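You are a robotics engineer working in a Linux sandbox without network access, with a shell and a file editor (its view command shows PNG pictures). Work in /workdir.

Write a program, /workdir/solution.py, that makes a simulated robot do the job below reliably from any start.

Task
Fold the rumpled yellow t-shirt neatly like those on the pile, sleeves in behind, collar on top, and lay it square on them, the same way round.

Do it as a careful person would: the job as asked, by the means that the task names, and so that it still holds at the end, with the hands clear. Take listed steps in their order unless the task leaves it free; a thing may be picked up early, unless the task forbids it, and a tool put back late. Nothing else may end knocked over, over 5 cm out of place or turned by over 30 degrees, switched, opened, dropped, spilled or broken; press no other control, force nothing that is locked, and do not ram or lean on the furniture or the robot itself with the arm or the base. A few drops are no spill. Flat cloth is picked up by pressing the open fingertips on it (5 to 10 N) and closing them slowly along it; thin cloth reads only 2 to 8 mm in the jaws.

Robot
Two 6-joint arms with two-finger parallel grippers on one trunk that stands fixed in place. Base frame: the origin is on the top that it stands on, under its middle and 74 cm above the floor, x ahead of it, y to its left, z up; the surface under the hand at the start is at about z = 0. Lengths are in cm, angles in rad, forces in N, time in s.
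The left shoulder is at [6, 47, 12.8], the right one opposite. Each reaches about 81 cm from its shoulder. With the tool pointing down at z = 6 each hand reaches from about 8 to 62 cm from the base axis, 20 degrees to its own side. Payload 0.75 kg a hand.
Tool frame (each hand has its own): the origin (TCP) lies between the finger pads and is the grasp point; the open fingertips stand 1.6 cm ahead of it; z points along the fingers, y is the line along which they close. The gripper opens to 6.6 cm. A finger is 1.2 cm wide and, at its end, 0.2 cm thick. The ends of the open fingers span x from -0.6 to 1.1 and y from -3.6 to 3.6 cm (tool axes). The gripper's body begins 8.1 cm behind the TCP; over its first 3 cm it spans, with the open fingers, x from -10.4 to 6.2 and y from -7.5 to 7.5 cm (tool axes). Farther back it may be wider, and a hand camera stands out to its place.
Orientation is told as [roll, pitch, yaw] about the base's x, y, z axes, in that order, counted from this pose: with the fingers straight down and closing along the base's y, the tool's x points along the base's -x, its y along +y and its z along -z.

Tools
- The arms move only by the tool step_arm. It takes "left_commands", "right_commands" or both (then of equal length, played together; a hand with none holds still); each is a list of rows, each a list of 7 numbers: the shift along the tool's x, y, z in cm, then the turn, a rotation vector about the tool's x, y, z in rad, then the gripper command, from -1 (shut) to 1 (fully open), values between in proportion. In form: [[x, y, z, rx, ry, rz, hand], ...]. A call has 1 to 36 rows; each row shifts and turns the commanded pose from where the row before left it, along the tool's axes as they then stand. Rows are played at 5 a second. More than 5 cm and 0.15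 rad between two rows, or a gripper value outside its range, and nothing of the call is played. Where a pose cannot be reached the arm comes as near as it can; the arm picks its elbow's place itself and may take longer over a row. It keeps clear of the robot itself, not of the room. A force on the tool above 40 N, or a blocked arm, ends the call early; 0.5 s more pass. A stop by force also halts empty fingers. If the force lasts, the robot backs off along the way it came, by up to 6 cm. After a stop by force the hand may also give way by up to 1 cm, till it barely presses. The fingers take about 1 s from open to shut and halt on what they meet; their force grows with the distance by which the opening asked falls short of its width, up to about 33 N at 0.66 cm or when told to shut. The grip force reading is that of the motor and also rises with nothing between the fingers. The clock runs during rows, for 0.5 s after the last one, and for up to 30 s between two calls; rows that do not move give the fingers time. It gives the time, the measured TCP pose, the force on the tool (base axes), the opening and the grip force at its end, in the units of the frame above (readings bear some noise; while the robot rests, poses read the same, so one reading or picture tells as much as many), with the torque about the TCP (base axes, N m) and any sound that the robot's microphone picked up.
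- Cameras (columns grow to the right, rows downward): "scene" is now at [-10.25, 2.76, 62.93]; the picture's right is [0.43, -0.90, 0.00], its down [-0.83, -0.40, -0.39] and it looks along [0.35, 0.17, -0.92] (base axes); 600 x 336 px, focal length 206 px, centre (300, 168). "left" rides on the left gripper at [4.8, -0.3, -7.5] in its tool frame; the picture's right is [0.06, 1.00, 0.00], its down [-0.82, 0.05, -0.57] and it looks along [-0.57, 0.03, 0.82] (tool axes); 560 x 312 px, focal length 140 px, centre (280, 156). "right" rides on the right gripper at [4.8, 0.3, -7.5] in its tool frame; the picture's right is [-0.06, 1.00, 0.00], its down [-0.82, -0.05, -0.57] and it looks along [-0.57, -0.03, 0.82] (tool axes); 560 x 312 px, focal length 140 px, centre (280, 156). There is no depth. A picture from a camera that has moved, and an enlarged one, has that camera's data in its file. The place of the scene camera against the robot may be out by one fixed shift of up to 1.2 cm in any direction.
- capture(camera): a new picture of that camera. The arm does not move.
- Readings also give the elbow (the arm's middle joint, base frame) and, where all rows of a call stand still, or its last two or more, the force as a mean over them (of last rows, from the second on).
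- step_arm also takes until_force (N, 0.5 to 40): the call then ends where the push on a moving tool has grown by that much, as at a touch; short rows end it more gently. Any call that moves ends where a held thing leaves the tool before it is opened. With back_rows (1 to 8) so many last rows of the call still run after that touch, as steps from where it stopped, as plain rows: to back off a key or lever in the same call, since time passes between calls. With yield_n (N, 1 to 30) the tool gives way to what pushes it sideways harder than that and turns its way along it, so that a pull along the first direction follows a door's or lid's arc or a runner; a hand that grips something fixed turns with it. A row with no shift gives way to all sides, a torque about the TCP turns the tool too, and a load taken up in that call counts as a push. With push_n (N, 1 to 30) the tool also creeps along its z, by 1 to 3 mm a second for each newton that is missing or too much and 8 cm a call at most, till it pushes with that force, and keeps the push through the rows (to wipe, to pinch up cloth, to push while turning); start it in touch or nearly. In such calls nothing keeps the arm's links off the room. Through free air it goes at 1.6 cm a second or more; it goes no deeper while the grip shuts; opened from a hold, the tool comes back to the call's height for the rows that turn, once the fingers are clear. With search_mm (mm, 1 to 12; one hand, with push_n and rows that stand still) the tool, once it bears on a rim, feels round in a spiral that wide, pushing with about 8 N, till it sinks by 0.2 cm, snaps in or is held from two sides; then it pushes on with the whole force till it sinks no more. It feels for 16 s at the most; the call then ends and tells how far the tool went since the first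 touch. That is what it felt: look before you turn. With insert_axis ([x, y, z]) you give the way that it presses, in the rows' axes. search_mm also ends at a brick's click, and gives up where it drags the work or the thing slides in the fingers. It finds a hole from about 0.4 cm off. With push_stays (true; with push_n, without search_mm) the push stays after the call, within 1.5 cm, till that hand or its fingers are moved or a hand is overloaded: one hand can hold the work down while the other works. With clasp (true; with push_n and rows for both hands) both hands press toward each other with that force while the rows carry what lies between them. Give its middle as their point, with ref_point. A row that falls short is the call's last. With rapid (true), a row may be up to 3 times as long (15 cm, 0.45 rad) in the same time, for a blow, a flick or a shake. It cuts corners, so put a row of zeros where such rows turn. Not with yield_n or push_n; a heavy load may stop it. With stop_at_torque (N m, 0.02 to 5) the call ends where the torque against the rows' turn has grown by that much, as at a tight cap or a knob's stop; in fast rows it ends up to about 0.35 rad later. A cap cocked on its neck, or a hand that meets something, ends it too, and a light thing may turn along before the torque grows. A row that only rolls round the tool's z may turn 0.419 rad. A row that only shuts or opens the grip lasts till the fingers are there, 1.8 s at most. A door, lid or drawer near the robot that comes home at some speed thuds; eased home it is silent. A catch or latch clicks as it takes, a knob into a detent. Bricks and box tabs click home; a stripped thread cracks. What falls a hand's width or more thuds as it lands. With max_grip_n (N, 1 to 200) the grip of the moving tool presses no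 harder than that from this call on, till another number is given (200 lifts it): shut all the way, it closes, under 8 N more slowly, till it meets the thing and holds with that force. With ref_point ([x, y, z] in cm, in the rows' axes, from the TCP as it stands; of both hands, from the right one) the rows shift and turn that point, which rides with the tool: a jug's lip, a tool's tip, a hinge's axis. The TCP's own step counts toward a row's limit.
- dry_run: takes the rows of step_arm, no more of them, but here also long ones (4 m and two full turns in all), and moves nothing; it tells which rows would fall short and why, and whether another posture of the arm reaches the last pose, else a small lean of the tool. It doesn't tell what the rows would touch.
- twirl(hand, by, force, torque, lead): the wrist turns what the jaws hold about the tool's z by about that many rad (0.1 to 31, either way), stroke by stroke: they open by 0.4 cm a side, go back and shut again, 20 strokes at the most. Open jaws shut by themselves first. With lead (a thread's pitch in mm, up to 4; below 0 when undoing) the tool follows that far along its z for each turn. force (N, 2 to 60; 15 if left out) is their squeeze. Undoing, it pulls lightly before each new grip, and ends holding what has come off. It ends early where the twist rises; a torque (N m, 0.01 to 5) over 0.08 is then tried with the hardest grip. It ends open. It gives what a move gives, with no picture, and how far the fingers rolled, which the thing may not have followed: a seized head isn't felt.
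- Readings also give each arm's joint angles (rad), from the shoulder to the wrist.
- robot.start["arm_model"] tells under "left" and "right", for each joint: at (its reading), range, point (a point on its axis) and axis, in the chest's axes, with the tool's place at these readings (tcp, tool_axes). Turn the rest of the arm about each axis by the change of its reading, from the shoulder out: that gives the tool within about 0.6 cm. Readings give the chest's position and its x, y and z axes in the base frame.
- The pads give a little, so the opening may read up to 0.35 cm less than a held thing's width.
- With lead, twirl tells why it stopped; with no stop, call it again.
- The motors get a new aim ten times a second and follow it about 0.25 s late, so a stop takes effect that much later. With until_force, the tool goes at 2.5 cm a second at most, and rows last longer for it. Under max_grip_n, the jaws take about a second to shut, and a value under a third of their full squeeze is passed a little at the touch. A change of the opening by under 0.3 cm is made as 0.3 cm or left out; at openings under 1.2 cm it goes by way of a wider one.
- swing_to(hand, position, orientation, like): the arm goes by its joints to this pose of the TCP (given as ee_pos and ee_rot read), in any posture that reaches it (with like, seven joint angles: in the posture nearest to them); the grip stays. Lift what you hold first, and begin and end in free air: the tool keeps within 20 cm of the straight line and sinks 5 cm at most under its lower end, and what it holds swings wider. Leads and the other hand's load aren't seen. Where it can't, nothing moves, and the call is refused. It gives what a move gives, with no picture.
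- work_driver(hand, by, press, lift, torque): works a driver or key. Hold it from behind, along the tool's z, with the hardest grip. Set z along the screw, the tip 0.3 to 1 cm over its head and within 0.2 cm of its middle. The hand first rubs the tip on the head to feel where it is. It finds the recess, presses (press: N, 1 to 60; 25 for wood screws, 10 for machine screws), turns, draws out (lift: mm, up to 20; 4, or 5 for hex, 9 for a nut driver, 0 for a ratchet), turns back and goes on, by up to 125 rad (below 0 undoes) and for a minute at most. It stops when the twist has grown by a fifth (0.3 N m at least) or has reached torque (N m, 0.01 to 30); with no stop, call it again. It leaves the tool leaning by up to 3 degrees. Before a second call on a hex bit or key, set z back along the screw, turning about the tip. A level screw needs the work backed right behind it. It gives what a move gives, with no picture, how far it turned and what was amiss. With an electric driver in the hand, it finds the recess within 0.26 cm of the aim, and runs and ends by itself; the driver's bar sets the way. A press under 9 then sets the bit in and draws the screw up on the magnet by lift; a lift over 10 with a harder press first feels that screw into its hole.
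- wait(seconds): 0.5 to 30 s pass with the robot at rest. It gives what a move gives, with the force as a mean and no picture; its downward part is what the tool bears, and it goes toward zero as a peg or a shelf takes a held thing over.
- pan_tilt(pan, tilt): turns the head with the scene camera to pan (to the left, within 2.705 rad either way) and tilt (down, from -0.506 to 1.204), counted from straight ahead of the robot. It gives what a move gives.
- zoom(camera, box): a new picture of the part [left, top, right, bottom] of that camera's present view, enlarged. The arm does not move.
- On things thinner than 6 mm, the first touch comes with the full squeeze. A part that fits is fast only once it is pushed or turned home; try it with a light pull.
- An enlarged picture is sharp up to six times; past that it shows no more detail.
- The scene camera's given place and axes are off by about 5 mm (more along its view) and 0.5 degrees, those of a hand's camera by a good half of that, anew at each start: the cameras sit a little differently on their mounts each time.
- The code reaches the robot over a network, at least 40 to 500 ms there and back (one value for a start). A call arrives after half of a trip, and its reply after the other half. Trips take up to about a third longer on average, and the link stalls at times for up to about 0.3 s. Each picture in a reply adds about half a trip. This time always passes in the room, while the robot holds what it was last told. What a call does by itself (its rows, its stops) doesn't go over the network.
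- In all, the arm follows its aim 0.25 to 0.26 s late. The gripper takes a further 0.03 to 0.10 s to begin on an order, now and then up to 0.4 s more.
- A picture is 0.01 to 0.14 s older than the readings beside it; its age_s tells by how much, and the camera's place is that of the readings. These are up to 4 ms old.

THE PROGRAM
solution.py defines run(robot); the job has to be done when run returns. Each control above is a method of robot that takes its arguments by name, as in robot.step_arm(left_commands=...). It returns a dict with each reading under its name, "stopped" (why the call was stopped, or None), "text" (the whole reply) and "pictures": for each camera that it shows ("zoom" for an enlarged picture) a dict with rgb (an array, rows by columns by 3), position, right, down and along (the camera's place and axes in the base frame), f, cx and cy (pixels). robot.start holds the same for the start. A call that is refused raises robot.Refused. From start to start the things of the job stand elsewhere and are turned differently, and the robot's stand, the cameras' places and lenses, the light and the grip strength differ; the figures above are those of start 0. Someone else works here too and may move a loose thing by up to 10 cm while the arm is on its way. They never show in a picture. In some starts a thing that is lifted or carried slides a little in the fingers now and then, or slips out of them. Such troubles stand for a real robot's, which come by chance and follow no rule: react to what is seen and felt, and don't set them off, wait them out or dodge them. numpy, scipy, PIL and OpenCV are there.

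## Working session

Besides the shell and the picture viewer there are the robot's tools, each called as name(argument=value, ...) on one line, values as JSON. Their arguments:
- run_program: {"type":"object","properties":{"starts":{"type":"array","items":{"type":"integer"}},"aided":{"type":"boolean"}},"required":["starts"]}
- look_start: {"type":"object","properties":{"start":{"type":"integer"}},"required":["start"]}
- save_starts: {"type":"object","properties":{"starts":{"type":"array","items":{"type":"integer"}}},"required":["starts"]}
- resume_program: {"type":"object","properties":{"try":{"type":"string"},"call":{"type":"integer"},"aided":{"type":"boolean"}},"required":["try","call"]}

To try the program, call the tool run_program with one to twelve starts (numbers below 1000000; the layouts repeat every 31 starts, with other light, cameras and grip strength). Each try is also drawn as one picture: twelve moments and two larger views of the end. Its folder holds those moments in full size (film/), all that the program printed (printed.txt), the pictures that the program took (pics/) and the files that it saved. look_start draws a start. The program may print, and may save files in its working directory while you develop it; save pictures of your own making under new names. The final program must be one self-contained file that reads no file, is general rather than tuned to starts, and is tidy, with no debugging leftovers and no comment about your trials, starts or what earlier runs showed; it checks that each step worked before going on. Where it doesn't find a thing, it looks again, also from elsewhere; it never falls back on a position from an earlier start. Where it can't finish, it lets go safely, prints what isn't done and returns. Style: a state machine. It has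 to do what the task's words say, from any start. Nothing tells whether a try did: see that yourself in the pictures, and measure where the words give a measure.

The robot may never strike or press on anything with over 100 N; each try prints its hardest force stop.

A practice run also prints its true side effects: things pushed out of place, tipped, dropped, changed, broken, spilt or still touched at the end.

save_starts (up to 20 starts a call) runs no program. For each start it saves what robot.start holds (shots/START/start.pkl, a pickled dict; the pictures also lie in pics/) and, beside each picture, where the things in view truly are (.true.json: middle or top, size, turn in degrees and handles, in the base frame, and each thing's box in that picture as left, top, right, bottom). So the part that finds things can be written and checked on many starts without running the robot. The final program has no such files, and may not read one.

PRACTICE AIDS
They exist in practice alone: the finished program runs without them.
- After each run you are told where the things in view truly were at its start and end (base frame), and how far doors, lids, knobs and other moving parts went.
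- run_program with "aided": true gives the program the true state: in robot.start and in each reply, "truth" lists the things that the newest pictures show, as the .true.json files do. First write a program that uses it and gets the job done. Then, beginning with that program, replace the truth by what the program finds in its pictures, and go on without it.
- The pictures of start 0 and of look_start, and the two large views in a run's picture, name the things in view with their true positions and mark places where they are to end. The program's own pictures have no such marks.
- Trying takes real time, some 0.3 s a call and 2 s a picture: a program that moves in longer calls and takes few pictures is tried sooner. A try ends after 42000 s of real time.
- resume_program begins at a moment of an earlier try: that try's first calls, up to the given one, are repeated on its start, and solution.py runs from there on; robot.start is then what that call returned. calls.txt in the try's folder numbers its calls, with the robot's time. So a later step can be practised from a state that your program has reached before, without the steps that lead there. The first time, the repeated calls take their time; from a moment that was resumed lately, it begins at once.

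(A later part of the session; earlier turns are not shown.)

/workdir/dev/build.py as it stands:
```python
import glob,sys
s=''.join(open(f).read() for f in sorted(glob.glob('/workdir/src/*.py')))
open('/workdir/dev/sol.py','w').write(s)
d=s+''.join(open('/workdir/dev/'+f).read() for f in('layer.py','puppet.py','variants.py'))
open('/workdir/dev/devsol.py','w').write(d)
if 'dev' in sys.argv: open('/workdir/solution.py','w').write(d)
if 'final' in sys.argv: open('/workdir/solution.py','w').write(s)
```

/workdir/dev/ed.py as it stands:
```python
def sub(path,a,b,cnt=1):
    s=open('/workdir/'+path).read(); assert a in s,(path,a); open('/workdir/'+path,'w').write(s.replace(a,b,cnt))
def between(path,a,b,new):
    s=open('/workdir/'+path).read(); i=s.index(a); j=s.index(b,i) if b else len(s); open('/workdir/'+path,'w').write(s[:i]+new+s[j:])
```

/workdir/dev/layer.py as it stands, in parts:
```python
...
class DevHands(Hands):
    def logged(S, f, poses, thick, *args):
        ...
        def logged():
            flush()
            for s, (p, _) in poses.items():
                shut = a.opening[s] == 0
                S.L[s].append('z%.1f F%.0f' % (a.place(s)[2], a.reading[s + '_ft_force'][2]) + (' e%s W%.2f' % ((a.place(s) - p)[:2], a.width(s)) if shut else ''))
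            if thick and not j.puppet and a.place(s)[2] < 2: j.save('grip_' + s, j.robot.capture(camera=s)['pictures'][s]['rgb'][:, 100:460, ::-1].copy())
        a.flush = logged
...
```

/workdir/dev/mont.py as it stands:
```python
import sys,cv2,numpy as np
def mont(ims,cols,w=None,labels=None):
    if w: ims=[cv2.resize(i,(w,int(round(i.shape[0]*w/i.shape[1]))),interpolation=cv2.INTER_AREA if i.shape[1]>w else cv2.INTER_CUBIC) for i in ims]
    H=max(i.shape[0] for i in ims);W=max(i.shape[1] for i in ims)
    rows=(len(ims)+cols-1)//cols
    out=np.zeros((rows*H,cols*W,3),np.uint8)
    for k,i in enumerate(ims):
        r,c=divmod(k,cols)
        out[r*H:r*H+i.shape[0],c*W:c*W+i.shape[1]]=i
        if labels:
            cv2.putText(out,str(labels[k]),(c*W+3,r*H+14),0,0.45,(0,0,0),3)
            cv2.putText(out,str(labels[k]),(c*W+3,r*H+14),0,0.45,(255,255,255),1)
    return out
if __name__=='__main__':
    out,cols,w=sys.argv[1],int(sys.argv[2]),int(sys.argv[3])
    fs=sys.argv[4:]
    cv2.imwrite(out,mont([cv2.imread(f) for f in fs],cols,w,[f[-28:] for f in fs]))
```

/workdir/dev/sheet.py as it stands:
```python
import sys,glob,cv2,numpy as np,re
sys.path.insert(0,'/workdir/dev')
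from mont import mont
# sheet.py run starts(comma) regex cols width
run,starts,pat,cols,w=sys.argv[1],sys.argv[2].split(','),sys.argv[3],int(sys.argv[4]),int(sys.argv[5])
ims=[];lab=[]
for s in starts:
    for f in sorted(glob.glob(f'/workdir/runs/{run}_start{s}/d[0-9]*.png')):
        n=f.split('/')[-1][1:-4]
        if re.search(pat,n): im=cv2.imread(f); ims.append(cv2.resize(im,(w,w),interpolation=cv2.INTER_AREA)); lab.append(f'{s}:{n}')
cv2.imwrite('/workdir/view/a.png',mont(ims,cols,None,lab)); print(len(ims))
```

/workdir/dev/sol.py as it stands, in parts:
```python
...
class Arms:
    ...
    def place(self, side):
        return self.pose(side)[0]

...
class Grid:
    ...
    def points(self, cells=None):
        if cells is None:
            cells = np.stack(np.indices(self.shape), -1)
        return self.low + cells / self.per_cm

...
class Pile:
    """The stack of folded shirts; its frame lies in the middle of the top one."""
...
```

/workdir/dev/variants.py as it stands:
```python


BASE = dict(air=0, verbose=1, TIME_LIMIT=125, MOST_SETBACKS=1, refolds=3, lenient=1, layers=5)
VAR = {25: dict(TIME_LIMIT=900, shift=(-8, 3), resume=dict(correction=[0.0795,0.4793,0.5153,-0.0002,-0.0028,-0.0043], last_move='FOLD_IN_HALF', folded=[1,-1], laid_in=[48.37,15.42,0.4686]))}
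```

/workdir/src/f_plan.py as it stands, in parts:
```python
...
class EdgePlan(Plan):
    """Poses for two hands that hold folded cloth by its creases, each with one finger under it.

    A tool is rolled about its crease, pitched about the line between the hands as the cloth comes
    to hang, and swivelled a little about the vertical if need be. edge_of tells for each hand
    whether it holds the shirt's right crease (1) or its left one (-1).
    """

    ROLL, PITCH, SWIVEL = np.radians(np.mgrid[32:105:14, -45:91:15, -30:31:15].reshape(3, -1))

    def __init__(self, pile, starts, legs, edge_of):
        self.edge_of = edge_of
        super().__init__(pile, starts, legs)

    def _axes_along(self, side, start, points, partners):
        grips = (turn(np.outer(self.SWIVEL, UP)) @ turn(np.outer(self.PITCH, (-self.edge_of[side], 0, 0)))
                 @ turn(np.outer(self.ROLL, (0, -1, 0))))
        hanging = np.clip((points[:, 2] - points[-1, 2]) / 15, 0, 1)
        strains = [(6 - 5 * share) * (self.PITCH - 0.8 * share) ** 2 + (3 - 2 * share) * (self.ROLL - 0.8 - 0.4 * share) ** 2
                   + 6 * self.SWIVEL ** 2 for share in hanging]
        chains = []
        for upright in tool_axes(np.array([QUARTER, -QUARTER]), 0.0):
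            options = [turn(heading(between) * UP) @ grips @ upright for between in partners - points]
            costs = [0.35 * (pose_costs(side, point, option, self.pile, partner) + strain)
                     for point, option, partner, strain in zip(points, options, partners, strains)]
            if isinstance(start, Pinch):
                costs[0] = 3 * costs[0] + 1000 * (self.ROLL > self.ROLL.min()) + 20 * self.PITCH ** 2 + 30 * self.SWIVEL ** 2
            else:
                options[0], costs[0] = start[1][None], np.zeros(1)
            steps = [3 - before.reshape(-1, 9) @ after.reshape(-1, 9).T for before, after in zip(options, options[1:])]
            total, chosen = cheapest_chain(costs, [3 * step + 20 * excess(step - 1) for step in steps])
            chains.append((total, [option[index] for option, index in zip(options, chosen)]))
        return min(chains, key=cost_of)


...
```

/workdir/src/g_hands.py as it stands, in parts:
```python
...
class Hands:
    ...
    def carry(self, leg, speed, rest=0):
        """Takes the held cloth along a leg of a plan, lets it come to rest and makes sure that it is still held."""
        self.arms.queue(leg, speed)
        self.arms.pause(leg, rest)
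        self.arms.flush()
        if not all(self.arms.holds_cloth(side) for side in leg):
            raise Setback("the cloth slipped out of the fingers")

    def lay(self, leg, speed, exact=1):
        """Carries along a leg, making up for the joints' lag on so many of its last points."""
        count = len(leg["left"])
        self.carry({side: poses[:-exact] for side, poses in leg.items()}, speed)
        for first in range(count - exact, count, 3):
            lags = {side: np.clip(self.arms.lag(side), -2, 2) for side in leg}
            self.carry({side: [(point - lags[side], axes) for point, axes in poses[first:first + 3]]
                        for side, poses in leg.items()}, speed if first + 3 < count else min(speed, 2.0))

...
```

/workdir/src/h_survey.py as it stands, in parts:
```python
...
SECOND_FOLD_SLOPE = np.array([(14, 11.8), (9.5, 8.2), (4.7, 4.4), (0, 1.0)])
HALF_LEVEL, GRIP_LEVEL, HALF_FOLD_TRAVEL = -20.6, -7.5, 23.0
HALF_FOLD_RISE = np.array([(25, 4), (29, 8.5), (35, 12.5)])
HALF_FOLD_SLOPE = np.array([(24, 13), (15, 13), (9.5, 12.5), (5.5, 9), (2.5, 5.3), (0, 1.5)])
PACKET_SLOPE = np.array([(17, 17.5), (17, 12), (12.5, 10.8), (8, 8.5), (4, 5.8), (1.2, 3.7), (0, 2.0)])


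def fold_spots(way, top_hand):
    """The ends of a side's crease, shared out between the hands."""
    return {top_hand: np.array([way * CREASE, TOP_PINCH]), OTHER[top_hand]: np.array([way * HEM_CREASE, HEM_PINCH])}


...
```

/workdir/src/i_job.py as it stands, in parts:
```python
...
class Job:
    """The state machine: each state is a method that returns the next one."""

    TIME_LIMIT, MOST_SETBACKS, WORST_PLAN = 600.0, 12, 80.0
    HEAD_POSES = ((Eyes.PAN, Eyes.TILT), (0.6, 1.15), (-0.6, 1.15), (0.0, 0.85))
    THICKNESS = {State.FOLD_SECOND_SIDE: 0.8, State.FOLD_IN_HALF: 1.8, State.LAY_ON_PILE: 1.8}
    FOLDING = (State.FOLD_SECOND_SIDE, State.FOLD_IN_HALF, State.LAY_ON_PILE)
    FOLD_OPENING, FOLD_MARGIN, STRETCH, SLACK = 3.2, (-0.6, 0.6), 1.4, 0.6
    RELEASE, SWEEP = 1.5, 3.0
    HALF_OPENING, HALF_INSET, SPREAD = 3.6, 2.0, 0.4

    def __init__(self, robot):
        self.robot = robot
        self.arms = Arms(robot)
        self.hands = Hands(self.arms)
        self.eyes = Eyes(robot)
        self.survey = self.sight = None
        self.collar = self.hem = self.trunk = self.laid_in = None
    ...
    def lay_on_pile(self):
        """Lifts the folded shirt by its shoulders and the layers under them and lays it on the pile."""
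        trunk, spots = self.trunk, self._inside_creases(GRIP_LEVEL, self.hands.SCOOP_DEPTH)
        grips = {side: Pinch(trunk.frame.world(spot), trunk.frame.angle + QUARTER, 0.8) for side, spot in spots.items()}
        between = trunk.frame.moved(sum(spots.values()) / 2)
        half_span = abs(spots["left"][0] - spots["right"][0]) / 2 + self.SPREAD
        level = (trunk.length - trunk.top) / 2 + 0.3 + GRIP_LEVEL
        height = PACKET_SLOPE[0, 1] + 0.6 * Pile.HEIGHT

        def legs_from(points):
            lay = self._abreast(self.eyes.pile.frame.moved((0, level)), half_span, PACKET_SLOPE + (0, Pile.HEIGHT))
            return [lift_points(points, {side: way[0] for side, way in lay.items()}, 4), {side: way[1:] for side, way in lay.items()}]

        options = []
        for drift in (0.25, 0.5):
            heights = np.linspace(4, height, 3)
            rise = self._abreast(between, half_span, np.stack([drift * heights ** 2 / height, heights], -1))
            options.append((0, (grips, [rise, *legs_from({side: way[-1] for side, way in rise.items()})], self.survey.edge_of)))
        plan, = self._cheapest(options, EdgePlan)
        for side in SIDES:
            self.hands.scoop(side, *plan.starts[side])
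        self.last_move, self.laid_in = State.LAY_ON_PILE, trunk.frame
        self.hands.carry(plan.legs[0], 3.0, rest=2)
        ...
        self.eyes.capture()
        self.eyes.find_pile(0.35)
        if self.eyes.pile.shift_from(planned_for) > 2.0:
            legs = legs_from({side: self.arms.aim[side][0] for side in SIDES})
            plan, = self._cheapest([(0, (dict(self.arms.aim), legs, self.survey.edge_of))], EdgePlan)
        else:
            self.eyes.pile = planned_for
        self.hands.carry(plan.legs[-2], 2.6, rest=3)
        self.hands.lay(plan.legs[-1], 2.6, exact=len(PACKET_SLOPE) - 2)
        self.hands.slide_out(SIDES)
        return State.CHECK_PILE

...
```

```bash
cd /workdir; cat runs/023_start25/log.txt; python dev/sheet.py 023 25 '.' 6 280
```

```text
{'TIME_LIMIT': 900, 'shift': (-8, 3), 'resume': {'correction': [0.0795, 0.4793, 0.5153, -0.0002, -0.0028, -0.0043], 'last_move': 'FOLD_IN_HALF', 'folded': [1, -1], 'laid_in': [48.37, 15.42, 0.4686]}}
   pile [ 24.3 -21.5] 22 strips {'1l': (6.2, [33.0, 12.0], 38), '1r': (58.9, [19.0, 10.0], -68), '-1l': (7.5, [31.0, 17.0], 38), '-1r': (16.6, [35.0, 11.0], -45)}
[5] 189s/7 look area 372 print 62 | folded (1, -1) len 20.4 top 1.3 hem(r 0.17 s 0.01) side-1(9.5..9.6 r 0.50 b 0.8) side1(8.6..8.7 r 0.06 b 0.2) print [  0.7 -12.5] wr 0
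       truth  neck (0.6 0.4 0.2) own (-5.3 -12.8 0.2) (0.6 -12.1 0.1) (-6.6 -6.0 0.9) (4.5 -6.2 2.1) top 4.2 open 0.27 corners (8.9 0.4 0.6) (-9.5 -1.3 1.0) (-8.6 -19.3 1.3) (7.8 -19.8 1.7)
[5] 189s/7 LAY_ON_PILE
     rock left [1.2, 1.36] level 0.185
     press l r=43 tilt=32 z5.2 F3>z3.5 F3>z1.2 F15>z1.2 F12>z1.4 F11>z1.1 F4 e[0.2 0.3] W0.93 15s
[21] 213s/282 look area 368 print 63 | folded (1, -1) len 20.4 top 1.5 hem(r 0.23 s 0.02) side-1(8.6..7.7 r 0.14 b 0.3) side1(9.6..8.8 r 0.18 b 0.3) print [  0.9 -12.2] wr 0
       truth  neck (1.3 0.7 0.2) own (-4.4 -12.4 0.1) (1.7 -11.7 0.1) (-5.5 -5.5 0.8) (5.3 -5.5 2.2) top 4.1 open 0.26 corners (9.9 0.8 1.0) (-8.8 -1.4 0.9) (-7.6 -19.3 1.4) (8.6 -19.5 1.8)
[21] 213s/282 LAY_ON_PILE
   plan [0.0, 0.0] 11.1 [] {'l': [(0.5, -0.0, -0.8), (0.7, 0.2, -0.7), (0.9, -0.1, -0.5), (0.7, 0.2, -0.7)], 'r': [(0.5, -0.0, -0.8), (0.7, 0.2, -0.7), (0.9, -0.1, -0.5), (0.5, 0.2, -0.8)]} 0.2s
     rock left [1.2, 1.31] level 0.177
     press l r=36 tilt=32 z4.7 F3>z3.2 F2>z1.4 F4>z1.2 F15>z1.2 F13>z1.3 F9>z1.1 F6 e[-0.5  0.3] W0.93 16s
     rock right [0.92, 1.0] level 0.172
     press r r=52 tilt=32 z4.4 F3>z2.9 F4>z1.1 F4>z0.9 F16>z0.9 F12>z1.0 F8>z0.4 F4 e[ 0.1 -0.6] W0.78 17s
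     carry [49] 250s/979 l [11.8 12.2 19.9] lag[ 0.5  0.5 -1.3] w0.89 q[ 1.7 -0.4  2.3 -0.7  0.8  2.2] | r [14.4  1.  19.1] lag[ 0.  -0.4 -2.1] w0.74 q[ 1.3 -0.   1.9  0.5  0.6  0.6]
       truth hands(0.0 0.0 19.5) neck (0.1 6.1 15.6) own (-6.1 -2.0 16.0) (3.5 -0.5 12.5) (-5.6 1.6 20.5) (4.3 1.9 19.8) top 23.0 open 0.18 
   find_pile err 0.71 shift 0.0
     carry [55] 257s/1174 l [  8.7 -22.1  22.1] lag[ 0.2  0.  -1.6] w0.85 q[ 1.6  0.6  1.1 -0.5  0.6  1.9] | r [ 12.5 -32.2  23.5] lag[-0.1 -0.2 -0.2] w0.74 q[-0.1 -0.7  2.4  0.9  2.  -0.8]
       truth hands(0.0 0.0 22.8) neck (1.3 3.9 17.7) own (-5.5 -2.3 17.6) (4.9 1.8 17.1) (-5.2 1.1 22.3) (3.4 1.8 24.3) top 25.9 open 0.16 
     carry [59] 259s/1293 l [  8.8 -22.1  17.3] lag[ 0.2  0.  -0.9] w0.85 q[ 1.6  0.6  1.2 -0.7  0.4  2.1] | r [ 12.6 -32.2  18.1] lag[ 0.  -0.1 -0.1] w0.74 q[-0.1 -0.6  2.6  0.8  1.8 -1. ]
       truth hands(0.0 0.0 17.7) neck (0.7 4.3 12.5) own (-5.7 -2.5 12.7) (4.4 1.6 11.5) (-5.3 0.8 17.4) (3.4 2.0 18.8) top 20.4 open 0.16 
     carry [61] 261s/1396 l [ 20.2 -17.2  10.4] lag[-0.2  0.1 -2.5] w0.85 q[ 1.5  0.7  1.2 -0.6  0.7  2.1] | r [ 23.7 -27.3  11.6] lag[-0.9 -0.3 -0.5] w0.70 q[ 0.2 -0.3  2.5  0.9  1.2 -0.8]
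       truth hands(0.0 0.0 11.0) neck (0.7 5.1 6.5) own (-5.9 -3.2 6.4) (4.6 -1.6 6.4) (-5.5 1.2 10.7) (3.8 2.4 12.2) top 14.1 open 0.2 
     carry [63] 263s/1482 l [ 23.8 -15.8   8.1] lag[-0.6  0.  -2.1] w0.85 q[ 1.4  0.6  1.3 -0.6  0.6  2.1] | r [ 28.5 -25.8   8.2] lag[-0.8 -0.4 -0.5] w0.70 q[ 0.4 -0.2  2.4  0.8  0.9 -0.6]
       truth hands(0.0 0.0 8.2) neck (1.0 1.1 6.3) own (-5.9 -5.2 6.3) (4.0 -5.0 6.3) (-5.5 1.3 8.8) (4.1 2.0 9.3) top 11.3 open 0.2 
     laid [64] 263s/1493 l err[-0.5 -0.  -0.1] w0.85 | r err[ 0.1 -0.1  0. ] w0.70
[66] 267s/1605 CHECK_PILE
       truth  neck (0.9 3.2 6.4) own (-5.8 -3.5 6.4) (4.2 -2.8 6.4) (-5.7 3.1 9.0) (3.9 4.2 9.5) top 11.3 open 0.21 corners (8.1 6.8 7.4) (-8.4 4.5 6.7) (-6.7 -11.6 8.8) (9.3 -9.4 8.4)
   END pile [24.27, -21.53, 0.39] State.DONE
[69] 271s/1617 DONE
The shirt lies folded on the pile.
   TEXT 70 right hand out of reach, approached as far as the arm can: row 11 (row 11: the arm can't take that pose from this posture; short by 0.6 cm and 0.035 rad)
FINISHED [70] 275s/1624 setbacks 0
26
```

View /workdir/view/a.png

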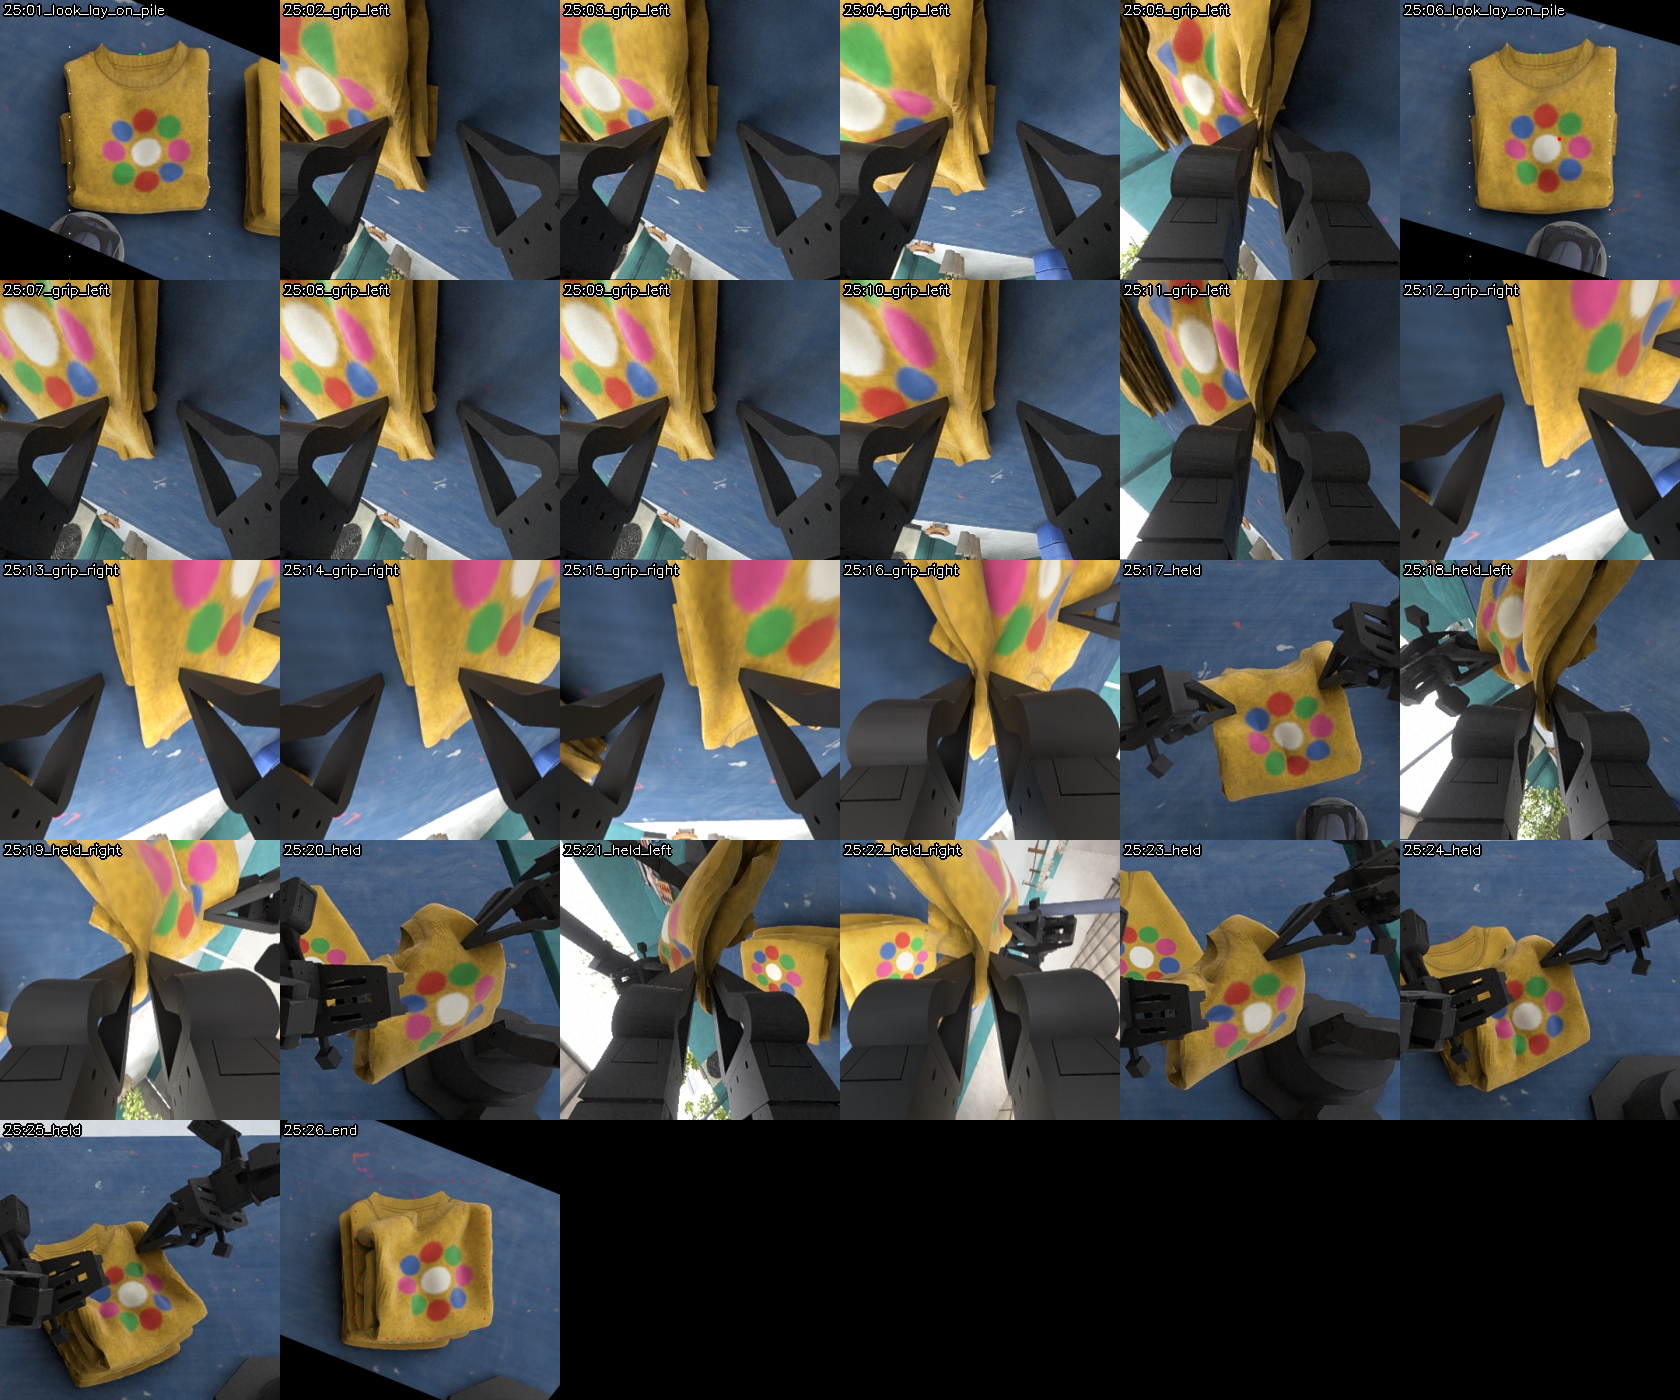

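```bash
cd /workdir
ls runs/023_start25/film | head -30; python - <<'EOF'
import cv2,numpy as np,glob
R='runs/023_start25/'
ims=[cv2.resize(cv2.imread(f),(520,520),interpolation=cv2.INTER_CUBIC) for k in (17,20,23,24,25,26) for f in glob.glob(R+'d%02d_*'%k)]
cv2.imwrite('view/a.png',np.vstack([np.hstack(ims[:3]),np.hstack(ims[3:])]))
EOF
```

```text
00_186s.png
01_190s.png
02_200s.png
03_213s.png
04_213s.png
05_225s.png
06_237s.png
07_250s.png
08_251s.png
09_266s.png
10_271s.png
11_275s.png
```

View /workdir/view/a.png

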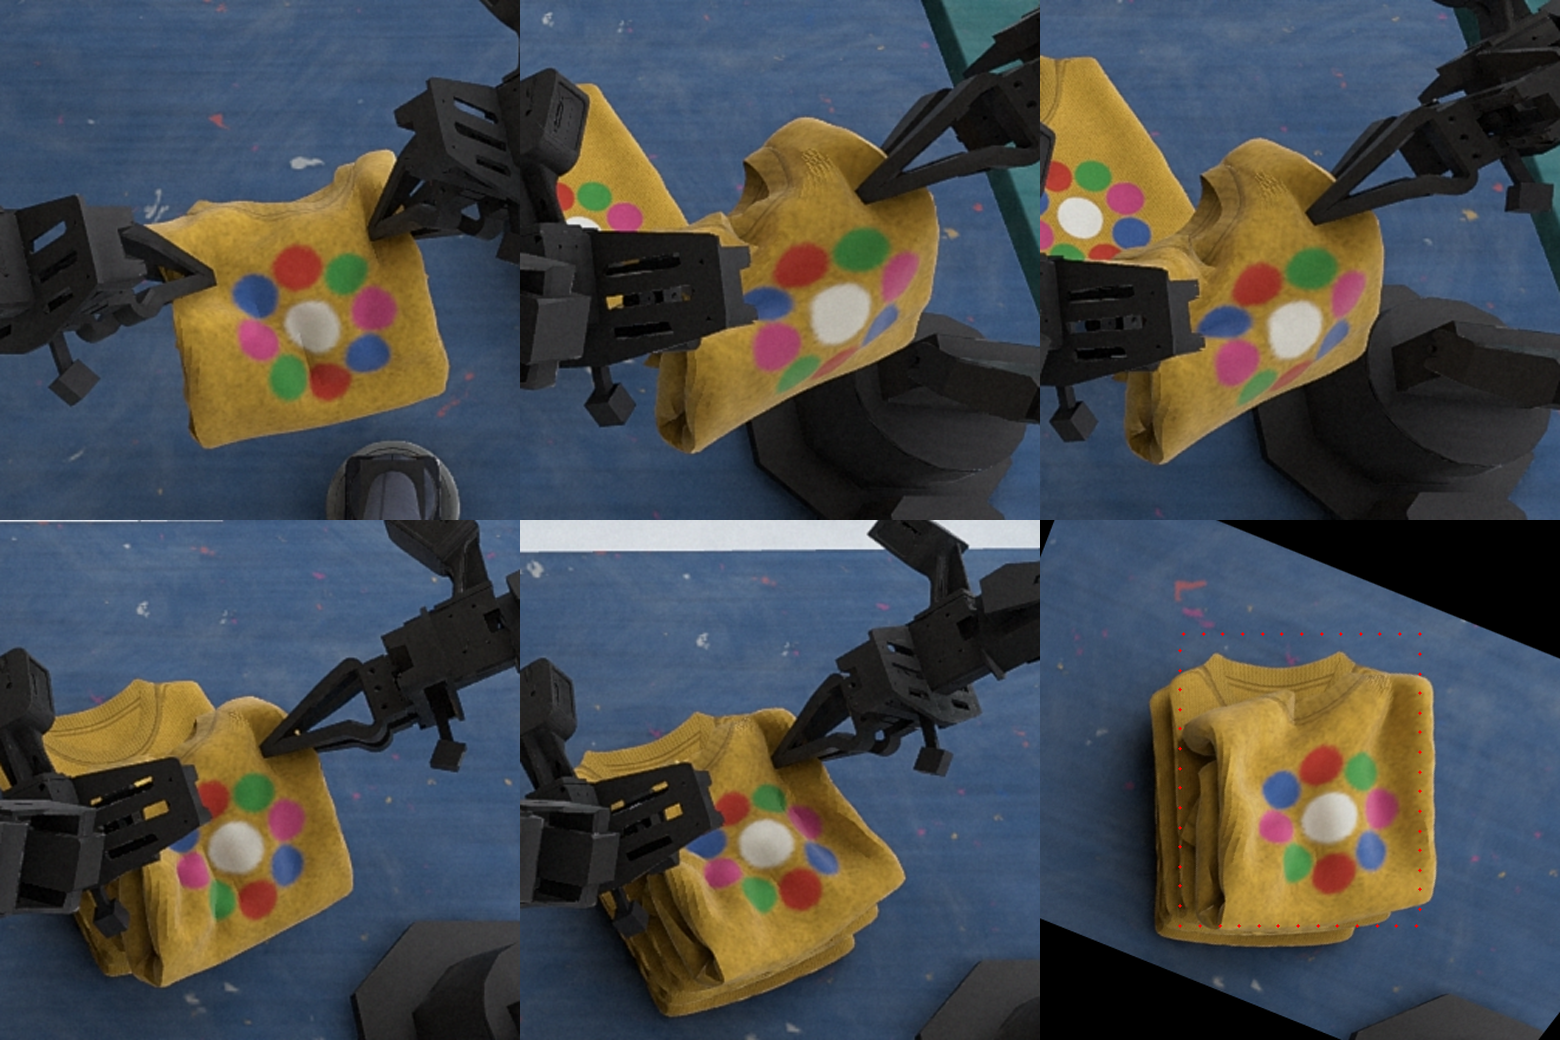

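View /workdir/runs/023_start25/film.png

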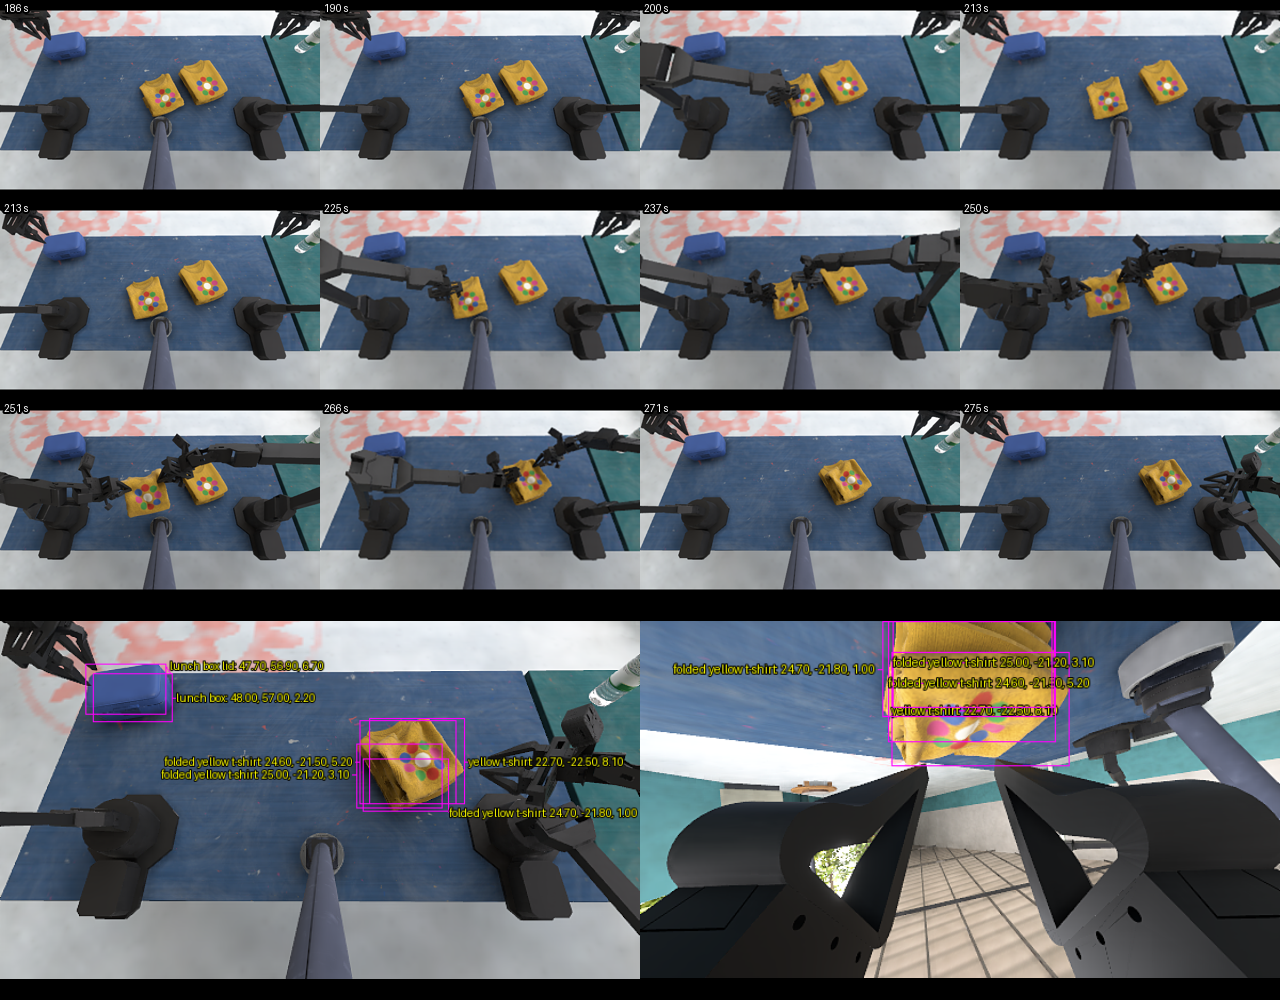

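```bash
cd /workdir; cat runs/023_start25/states.txt; sed -n 124,128p runs/023_start25/calls.txt; python - <<'EOF'
import sys; sys.path.insert(0,'dev')
from ed import *
sub('src/h_survey.py',"= -20.6, -7.5, 23.0","= -20.6, -9.8, 23.0")
between('src/h_survey.py',"PACKET_SLOPE = ","\n\n\ndef fold_spots","PACKET_SLOPE = np.array([(-9, 13), (-9, 10), (-7.5, 7.4), (-5, 5.1), (-2.3, 3.1), (0, 1.7)])")
sub('src/f_plan.py',"np.mgrid[32:105:14, -45:91:15, -30:31:15]","np.mgrid[32:90:14, -60:46:15, -30:31:15]")
between('src/f_plan.py',"        hanging = np.clip((points[:, 2]","        chains = []","""        hanging = np.clip((points[:, 2] - points[-1, 2]) / 2.5, 0, 1)
        strains = [8 * (self.PITCH + 0.4 * share) ** 2 + 3 * (self.ROLL - 0.8) ** 2 + 8 * self.SWIVEL ** 2 for share in hanging]
""")
between('src/i_job.py',"        height = PACKET_SLOPE[0, 1]","\n        def legs_from","        height = PACKET_SLOPE[0, 1] + Pile.HEIGHT\n")
sub('src/i_job.py',"for drift in (0.25, 0.5):","for drift in (-0.15, -0.35):")
sub('src/i_job.py',"exact=len(PACKET_SLOPE) - 2)","exact=len(PACKET_SLOPE) - 1)")
sub('src/i_job.py',"HALF_OPENING, HALF_INSET, SPREAD = 3.6, 2.0, 0.4","HALF_OPENING, HALF_INSET, SPREAD = 3.6, 2.0, 0.2")
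sub('src/g_hands.py',"""        self.carry({side: poses[:-exact] for side, poses in leg.items()}, speed)
""","""        if count > exact:
            self.carry({side: poses[:-exact] for side, poses in leg.items()}, speed)
""")
sub('dev/layer.py',"if thick and not j.puppet and a.place(s)[2] < 2:","if thick and not j.puppet and a.opening[s] == 0:")
EOF
sed -i "s/ shift=(-8, 3),//" dev/variants.py; cat dev/t_edge.py
python dev/build.py; timeout 500 python dev/fake.py 25 "dict(TIME_LIMIT=400,verbose=2)" 2>&1 | tail -14; python dev/build.py dev; python dev/t_edge.py 25
```

```text
5 {'correction': [0.0795, 0.4793, 0.5153, -0.0002, -0.0028, -0.0043], 'last_move': 'FOLD_IN_HALF', 'folded': [1, -1], 'laid_in': [48.37, 15.42, 0.4686], 'lays': 0, 'shakes': 0}
21 {'correction': [0.0795, 0.4793, 0.5153, -0.0002, -0.0028, -0.0043], 'last_move': 'FOLD_IN_HALF', 'folded': [1, -1], 'laid_in': [48.37, 15.42, 0.4686], 'lays': 0, 'shakes': 0}
124 213.2 s step_arm
125 213.5 s capture
126 214.0 s zoom
127 217.5 s step_arm
128 218.5 s step_arm
import sys; sys.path.insert(0,'/workdir/dev')
from fake import *
import devsol as D,os,io,contextlib
os.makedirs('/workdir/runs/fake_start25',exist_ok=True); os.chdir('/workdir/runs/fake_start25')
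for s in sys.argv[1].split(','):
    V={**D.BASE,'verbose':0,'TIME_LIMIT':400,**eval(sys.argv[2] if len(sys.argv)>2 else '{}')}; p=D.Puppet(Fake(int(s)),False,V); j=D.Dev(p,V,p); plans=[]
    f=p.planned; p.planned=lambda job,best:(plans.append(best[0]),f(job,best))
    with contextlib.redirect_stdout(io.StringIO()): j.run()
    E=D.EdgePlan
    for P in plans:
        if not isinstance(P,E): continue
        print('==',s,round(P.cost,1))
        seq={x:[P.starts[x]]+[q for l in P.legs for q in l[x]] for x in SIDES}
        for x in SIDES:
            o=[]
            for (q,R),(q2,_) in zip(seq[x],seq[OTHER[x]]):
                g=turn(np.outer(E.SWIVEL,UP))@turn(np.outer(E.PITCH,(-P.edge_of[x],0,0)))@turn(np.outer(E.ROLL,(0,-1,0)))
                best=min(((np.abs(turn(heading(q2-q)*UP)@g@u-R).sum((1,2)),k) for k,u in enumerate(tool_axes(np.array([QUARTER,-QUARTER]),0.0))),key=lambda t:t[0].min()); i=best[0].argmin()
                o.append('z%.0f:%.0f/%.0f/%.0f(%.0f)'%(q[2],*np.degrees([E.ROLL[i],E.PITCH[i],E.SWIVEL[i]]),pose_costs(x,q,R,P.pile,q2)))
            print(x[0],best[1],' '.join(o))
     press r r=63 tilt=30 z3.1 F0>z-0.4 F0>z-1.4 F0>z-2.4 F0>z-3.4 F0>z-4.4 F0 e[-0.2 -0.3] W1.20 11s
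     laid [96] 153s/6 l err[-0. -0. -0.] w1.20 | r err[-0.  0.  0.] w1.20
[101] 159s/7 look area 387 print 59 | folded (1, -1) len 21.2 top 0.6 hem(r 0.02 s 0.00) side-1(9.1..9.1 r 0.02 b 0.0) side1(9.0..9.0 r 0.03 b 0.1) print [ -0.  -14.4] wr 0
[101] 159s/7 LAY_ON_PILE
   plan [0.0, 0.0] 10.2 [] {'l': [(0.5, -0.0, -0.8), (0.7, -0.2, -0.7), (0.7, -0.2, -0.7), (0.5, -0.2, -0.8)], 'r': [(0.5, -0.1, -0.8), (0.7, -0.2, -0.7), (0.7, -0.2, -0.7), (0.5, -0.2, -0.8)]} 0.1s
     rock left [-1.66, -4.44] level 0.05
     press l r=41 tilt=32 z4.9 F0>z3.4 F0>z1.1 F0>z0.4 F0>z-0.3 F0>z-1.0 F0>z-1.7 F0>z-2.4 F0>z-3.1 F0>z-3.7 F0>z-4.4 F0>z-2.6 F0 e[-0.3  0.6] W1.20 21s
     rock right [-3.1, -7.1] level 0.05
     press r r=52 tilt=32 z4.9 F0>z3.4 F0>z0.9 F0>z-0.1 F0>z-1.1 F0>z-2.1 F0>z-3.1 F0>z-4.1 F0>z-5.1 F0>z-6.1 F0>z-7.1 F0>z-4.0 F0 e[ 0.1 -0.5] W1.20 20s
   find_pile err 0.24 shift 0.0
     laid [138] 212s/7 l err[ 0. -0.  0.] w1.20 | r err[0. 0. 0.] w1.20
[140] 215s/7 CHECK_PILE
[141] 219s/7 DONE
The shirt lies folded on the pile.
== 25 10.2
l 1 z1:32/0/0(1) z4:32/0/0(1) z12:32/-15/0(0) z19:46/-15/0(0) z19:46/-15/0(0) z19:46/-15/0(0) z19:46/-15/0(0) z19:46/-15/0(0) z16:46/-15/0(0) z14:46/-15/0(0) z11:46/-15/0(0) z9:32/-15/0(1) z8:32/-15/0(1)
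r 1 z1:32/0/15(1) z4:32/0/0(1) z12:46/-15/0(0) z19:46/-15/0(0) z19:46/-15/0(0) z19:46/-15/0(0) z19:46/-15/0(0) z19:46/-15/0(0) z16:46/-15/0(0) z14:46/-15/0(0) z11:46/-15/0(0) z9:32/-15/0(1) z8:32/-15/0(1)
```

```bash
cd /workdir; sed -i 's/8 \* (self.PITCH + 0.4 \* share)/10 * (self.PITCH + 0.5 * share)/' src/f_plan.py; python dev/build.py dev; python dev/t_edge.py 25
```

```text
== 25 11.0
l 1 z1:32/0/0(1) z4:32/0/0(1) z12:32/-15/0(0) z19:46/-30/0(0) z19:46/-30/0(0) z19:46/-30/0(0) z19:46/-30/0(0) z19:46/-30/0(0) z16:46/-30/0(0) z14:46/-30/0(0) z11:46/-30/0(0) z9:32/-15/0(1) z8:32/-15/0(1)
r 1 z1:32/0/15(1) z4:32/0/0(1) z12:46/-15/0(0) z19:46/-15/0(0) z19:46/-15/0(0) z19:46/-30/0(0) z19:46/-30/0(0) z19:46/-30/0(0) z16:46/-30/0(0) z14:46/-30/0(0) z11:46/-30/0(0) z9:32/-15/0(1) z8:32/0/0(1)
```

resume_program(try="023_start25", call="path")

```text
resume_program: Invalid argument: call='path' is not valid JSON
```

resume_program(try="023_start25", call=126, aided=true)

```text
start 25: the program ran to its end; ended at 280 s after 45 calls; force stops 0; side effects: none; picture: runs/024_start25/film.png
truly, at the start (base frame, cm): yellow t-shirt middle [7.6, 15.0, 2.6], its own corners (two of the hem, then the upper outer ends) [[9.4, 14.5, 0.1], [5.4, 19.9, 0.1], [2.9, 23.2, 0.5], [14.9, 8.4, 0.1]], the middle of its top edge [6.3, 26.4, 0.1], 24% lying open; folded yellow t-shirt middle [24.6, -21.5, 5.2], turned -68.0 degrees; folded yellow t-shirt middle [25.0, -21.2, 3.1], turned -67.0 degrees; folded yellow t-shirt middle [24.7, -21.8, 1.0], turned -69.0 degrees; lunch box lid middle [47.7, 56.9, 6.7], turned to -0.0 degrees (shut 0.0, open 105.0); lunch box middle [48.0, 57.0, 2.2], turned -78.0 degrees; water bottle middle [48.0, -85.0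, 10.7], turned -78.0 degrees
truly, at the end (base frame, cm): yellow t-shirt middle [23.8, -20.5, 8.1], its own corners (two of the hem, then the upper outer ends) [[20.7, -16.3, 6.4], [28.0, -24.3, 6.4], [26.4, -13.4, 7.2], [29.7, -22.7, 9.2]], the middle of its top edge [34.3, -17.3, 6.4], 24% lying open; lunch box lid middle [47.7, 56.9, 6.7], turned to -0.0 degrees (shut 0.0, open 105.0); lunch box middle [48.0, 57.0, 2.2], turned -78.0 degrees; folded yellow t-shirt middle [24.0, -19.9, 5.2], turned -68.0 degrees; folded yellow t-shirt middle [24.3, -19.6, 3.1], turned -67.0 degrees; folded yellow t-shirt middle [24.1, -20.2, 1.0], turned -69.0 degrees; water bottle middle [48.0, -85.0, 10.7], turned -78.0 degrees
truly, parts that move: lunch box lid turns from 0 (shut) to 105 (open) degrees: -0 at the start, -0 to -0 on the way, -0 at the end
```

```bash
cd /workdir; cat runs/024_start25/log.txt; python dev/sheet.py 024 25 '.' 5 330
```

```text
{'TIME_LIMIT': 900, 'resume': {'correction': [0.0795, 0.4793, 0.5153, -0.0002, -0.0028, -0.0043], 'last_move': 'FOLD_IN_HALF', 'folded': [1, -1], 'laid_in': [48.37, 15.42, 0.4686]}}
   pile [ 24.3 -21.5] 22 strips {'1l': (7.5, [33.0, 12.0], 38), '1r': (58.9, [19.0, 10.0], -68), '-1l': (7.5, [31.0, 17.0], 38), '-1r': (16.6, [35.0, 11.0], -45)}
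[4] 216s/8 look area 368 print 63 | folded (1, -1) len 20.4 top 1.5 hem(r 0.22 s 0.02) side-1(8.6..7.8 r 0.17 b 0.4) side1(9.6..8.7 r 0.17 b 0.3) print [  0.9 -12.2] wr 0
       truth  neck (1.3 0.7 0.2) own (-4.4 -12.3 0.1) (1.7 -11.7 0.1) (-5.5 -5.5 0.8) (5.3 -5.5 2.2) top 4.1 open 0.26 corners (9.9 0.8 1.0) (-8.8 -1.3 0.9) (-7.6 -19.3 1.4) (8.6 -19.6 1.8)
[4] 216s/8 LAY_ON_PILE
   plan [0.0, 0.0] 8.1 [] {'l': [(0.5, -0.0, -0.8), (0.7, -0.3, -0.6), (0.7, -0.3, -0.6), (0.5, -0.2, -0.8)], 'r': [(0.5, 0.0, -0.8), (0.7, -0.3, -0.6), (0.7, -0.3, -0.6), (0.5, -0.0, -0.8)]} 0.1s
     rock left [1.15, 1.35] level 0.191
     press l r=36 tilt=32 z4.7 F3>z3.2 F3>z1.2 F3>z1.1 F17>z1.1 F13>z1.3 F6>z1.0 F3 e[0.1 0.7] W0.96 21s
     rock right [0.94, 1.0] level 0.169
     press r r=51 tilt=32 z4.8 F2>z3.3 F2>z0.9 F10>z0.9 F11>z1.0 F10>z0.6 F7 e[-0.1 -0.3] W0.93 14s
     carry [24] 254s/789 l [16.5 13.6 18.2] lag[-0.5  0.2 -1. ] w0.89 q[ 0.9 -0.4  2.4  1.   0.8 -2.3] | r [19.8  3.  18. ] lag[-0.2 -0.4 -1.2] w0.85 q[1.  0.4 1.4 0.9 1.3 0.6]
       truth hands(0.0 0.0 18.1) neck (1.4 5.5 9.8) own (-5.2 -3.1 16.0) (5.4 -2.0 12.3) (-5.2 3.4 14.4) (4.3 3.9 16.7) top 23.1 open 0.18 
   find_pile err 0.22 shift 0.0
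     carry [30] 260s/940 l [ 30.5 -12.6  17.8] lag[-0.   0.7 -1.4] w0.89 q[ 1.   0.5  1.2  0.7  0.8 -1.9] | r [ 34.3 -23.1  18.5] lag[-0.2 -0.1 -0.7] w0.85 q[0.3 0.3 1.6 0.8 1.8 0.1]
       truth hands(0.0 0.0 18.2) neck (1.7 5.1 10.1) own (-4.7 -3.5 15.6) (5.5 -1.8 12.6) (-5.0 3.0 14.2) (4.2 3.8 17.2) top 23.2 open 0.18 
     carry [34] 263s/1023 l [ 27.1 -15.2  11.8] lag[ 0.2  0.3 -0.9] w0.89 q[ 1.1  0.6  1.3  0.8  0.6 -1.9] | r [ 30.9 -24.3  11.2] lag[-0.1  0.1 -0.8] w0.85 q[ 0.3  0.3  1.8  0.7  1.6 -0.1]
       truth hands(0.0 0.0 11.5) neck (0.7 7.3 3.8) own (-4.5 -3.7 9.6) (5.4 -1.0 6.4) (-5.0 3.3 8.6) (3.6 4.0 9.7) top 15.8 open 0.19 
     carry [36] 265s/1114 l [ 23.3 -16.3   8. ] lag[ 1.2  0.7 -0.8] w0.85 q[ 1.3  0.7  1.   0.2  0.8 -1.5] | r [ 26.4 -26.8   8.4] lag[ 0.1 -0.3 -0.3] w0.85 q[ 0.4 -0.1  2.3  0.6  1.1 -0.3]
       truth hands(0.0 0.0 8.2) neck (0.3 10.6 6.4) own (-4.4 -2.2 6.3) (5.3 2.5 6.4) (-5.6 4.2 7.0) (4.0 4.3 9.1) top 12.0 open 0.22 
     laid [37] 265s/1125 l err[1.  0.4 0.1] w0.85 | r err[ 0.2 -0.4  0.5] w0.85
[39] 269s/1222 CHECK_PILE
       truth  neck (-0.1 10.9 6.4) own (-6.2 -1.3 6.4) (4.0 2.4 6.4) (-6.7 5.0 7.2) (3.1 4.6 9.2) top 11.3 open 0.24 corners (8.9 9.4 6.8) (-10.3 9.0 7.0) (-9.1 -8.2 8.0) (6.4 -8.5 7.4)
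   END pile [24.28, -21.53, 0.39] State.DONE
[42] 273s/1236 DONE
The shirt lies folded on the pile.
FINISHED [45] 280s/1248 setbacks 0
13
```

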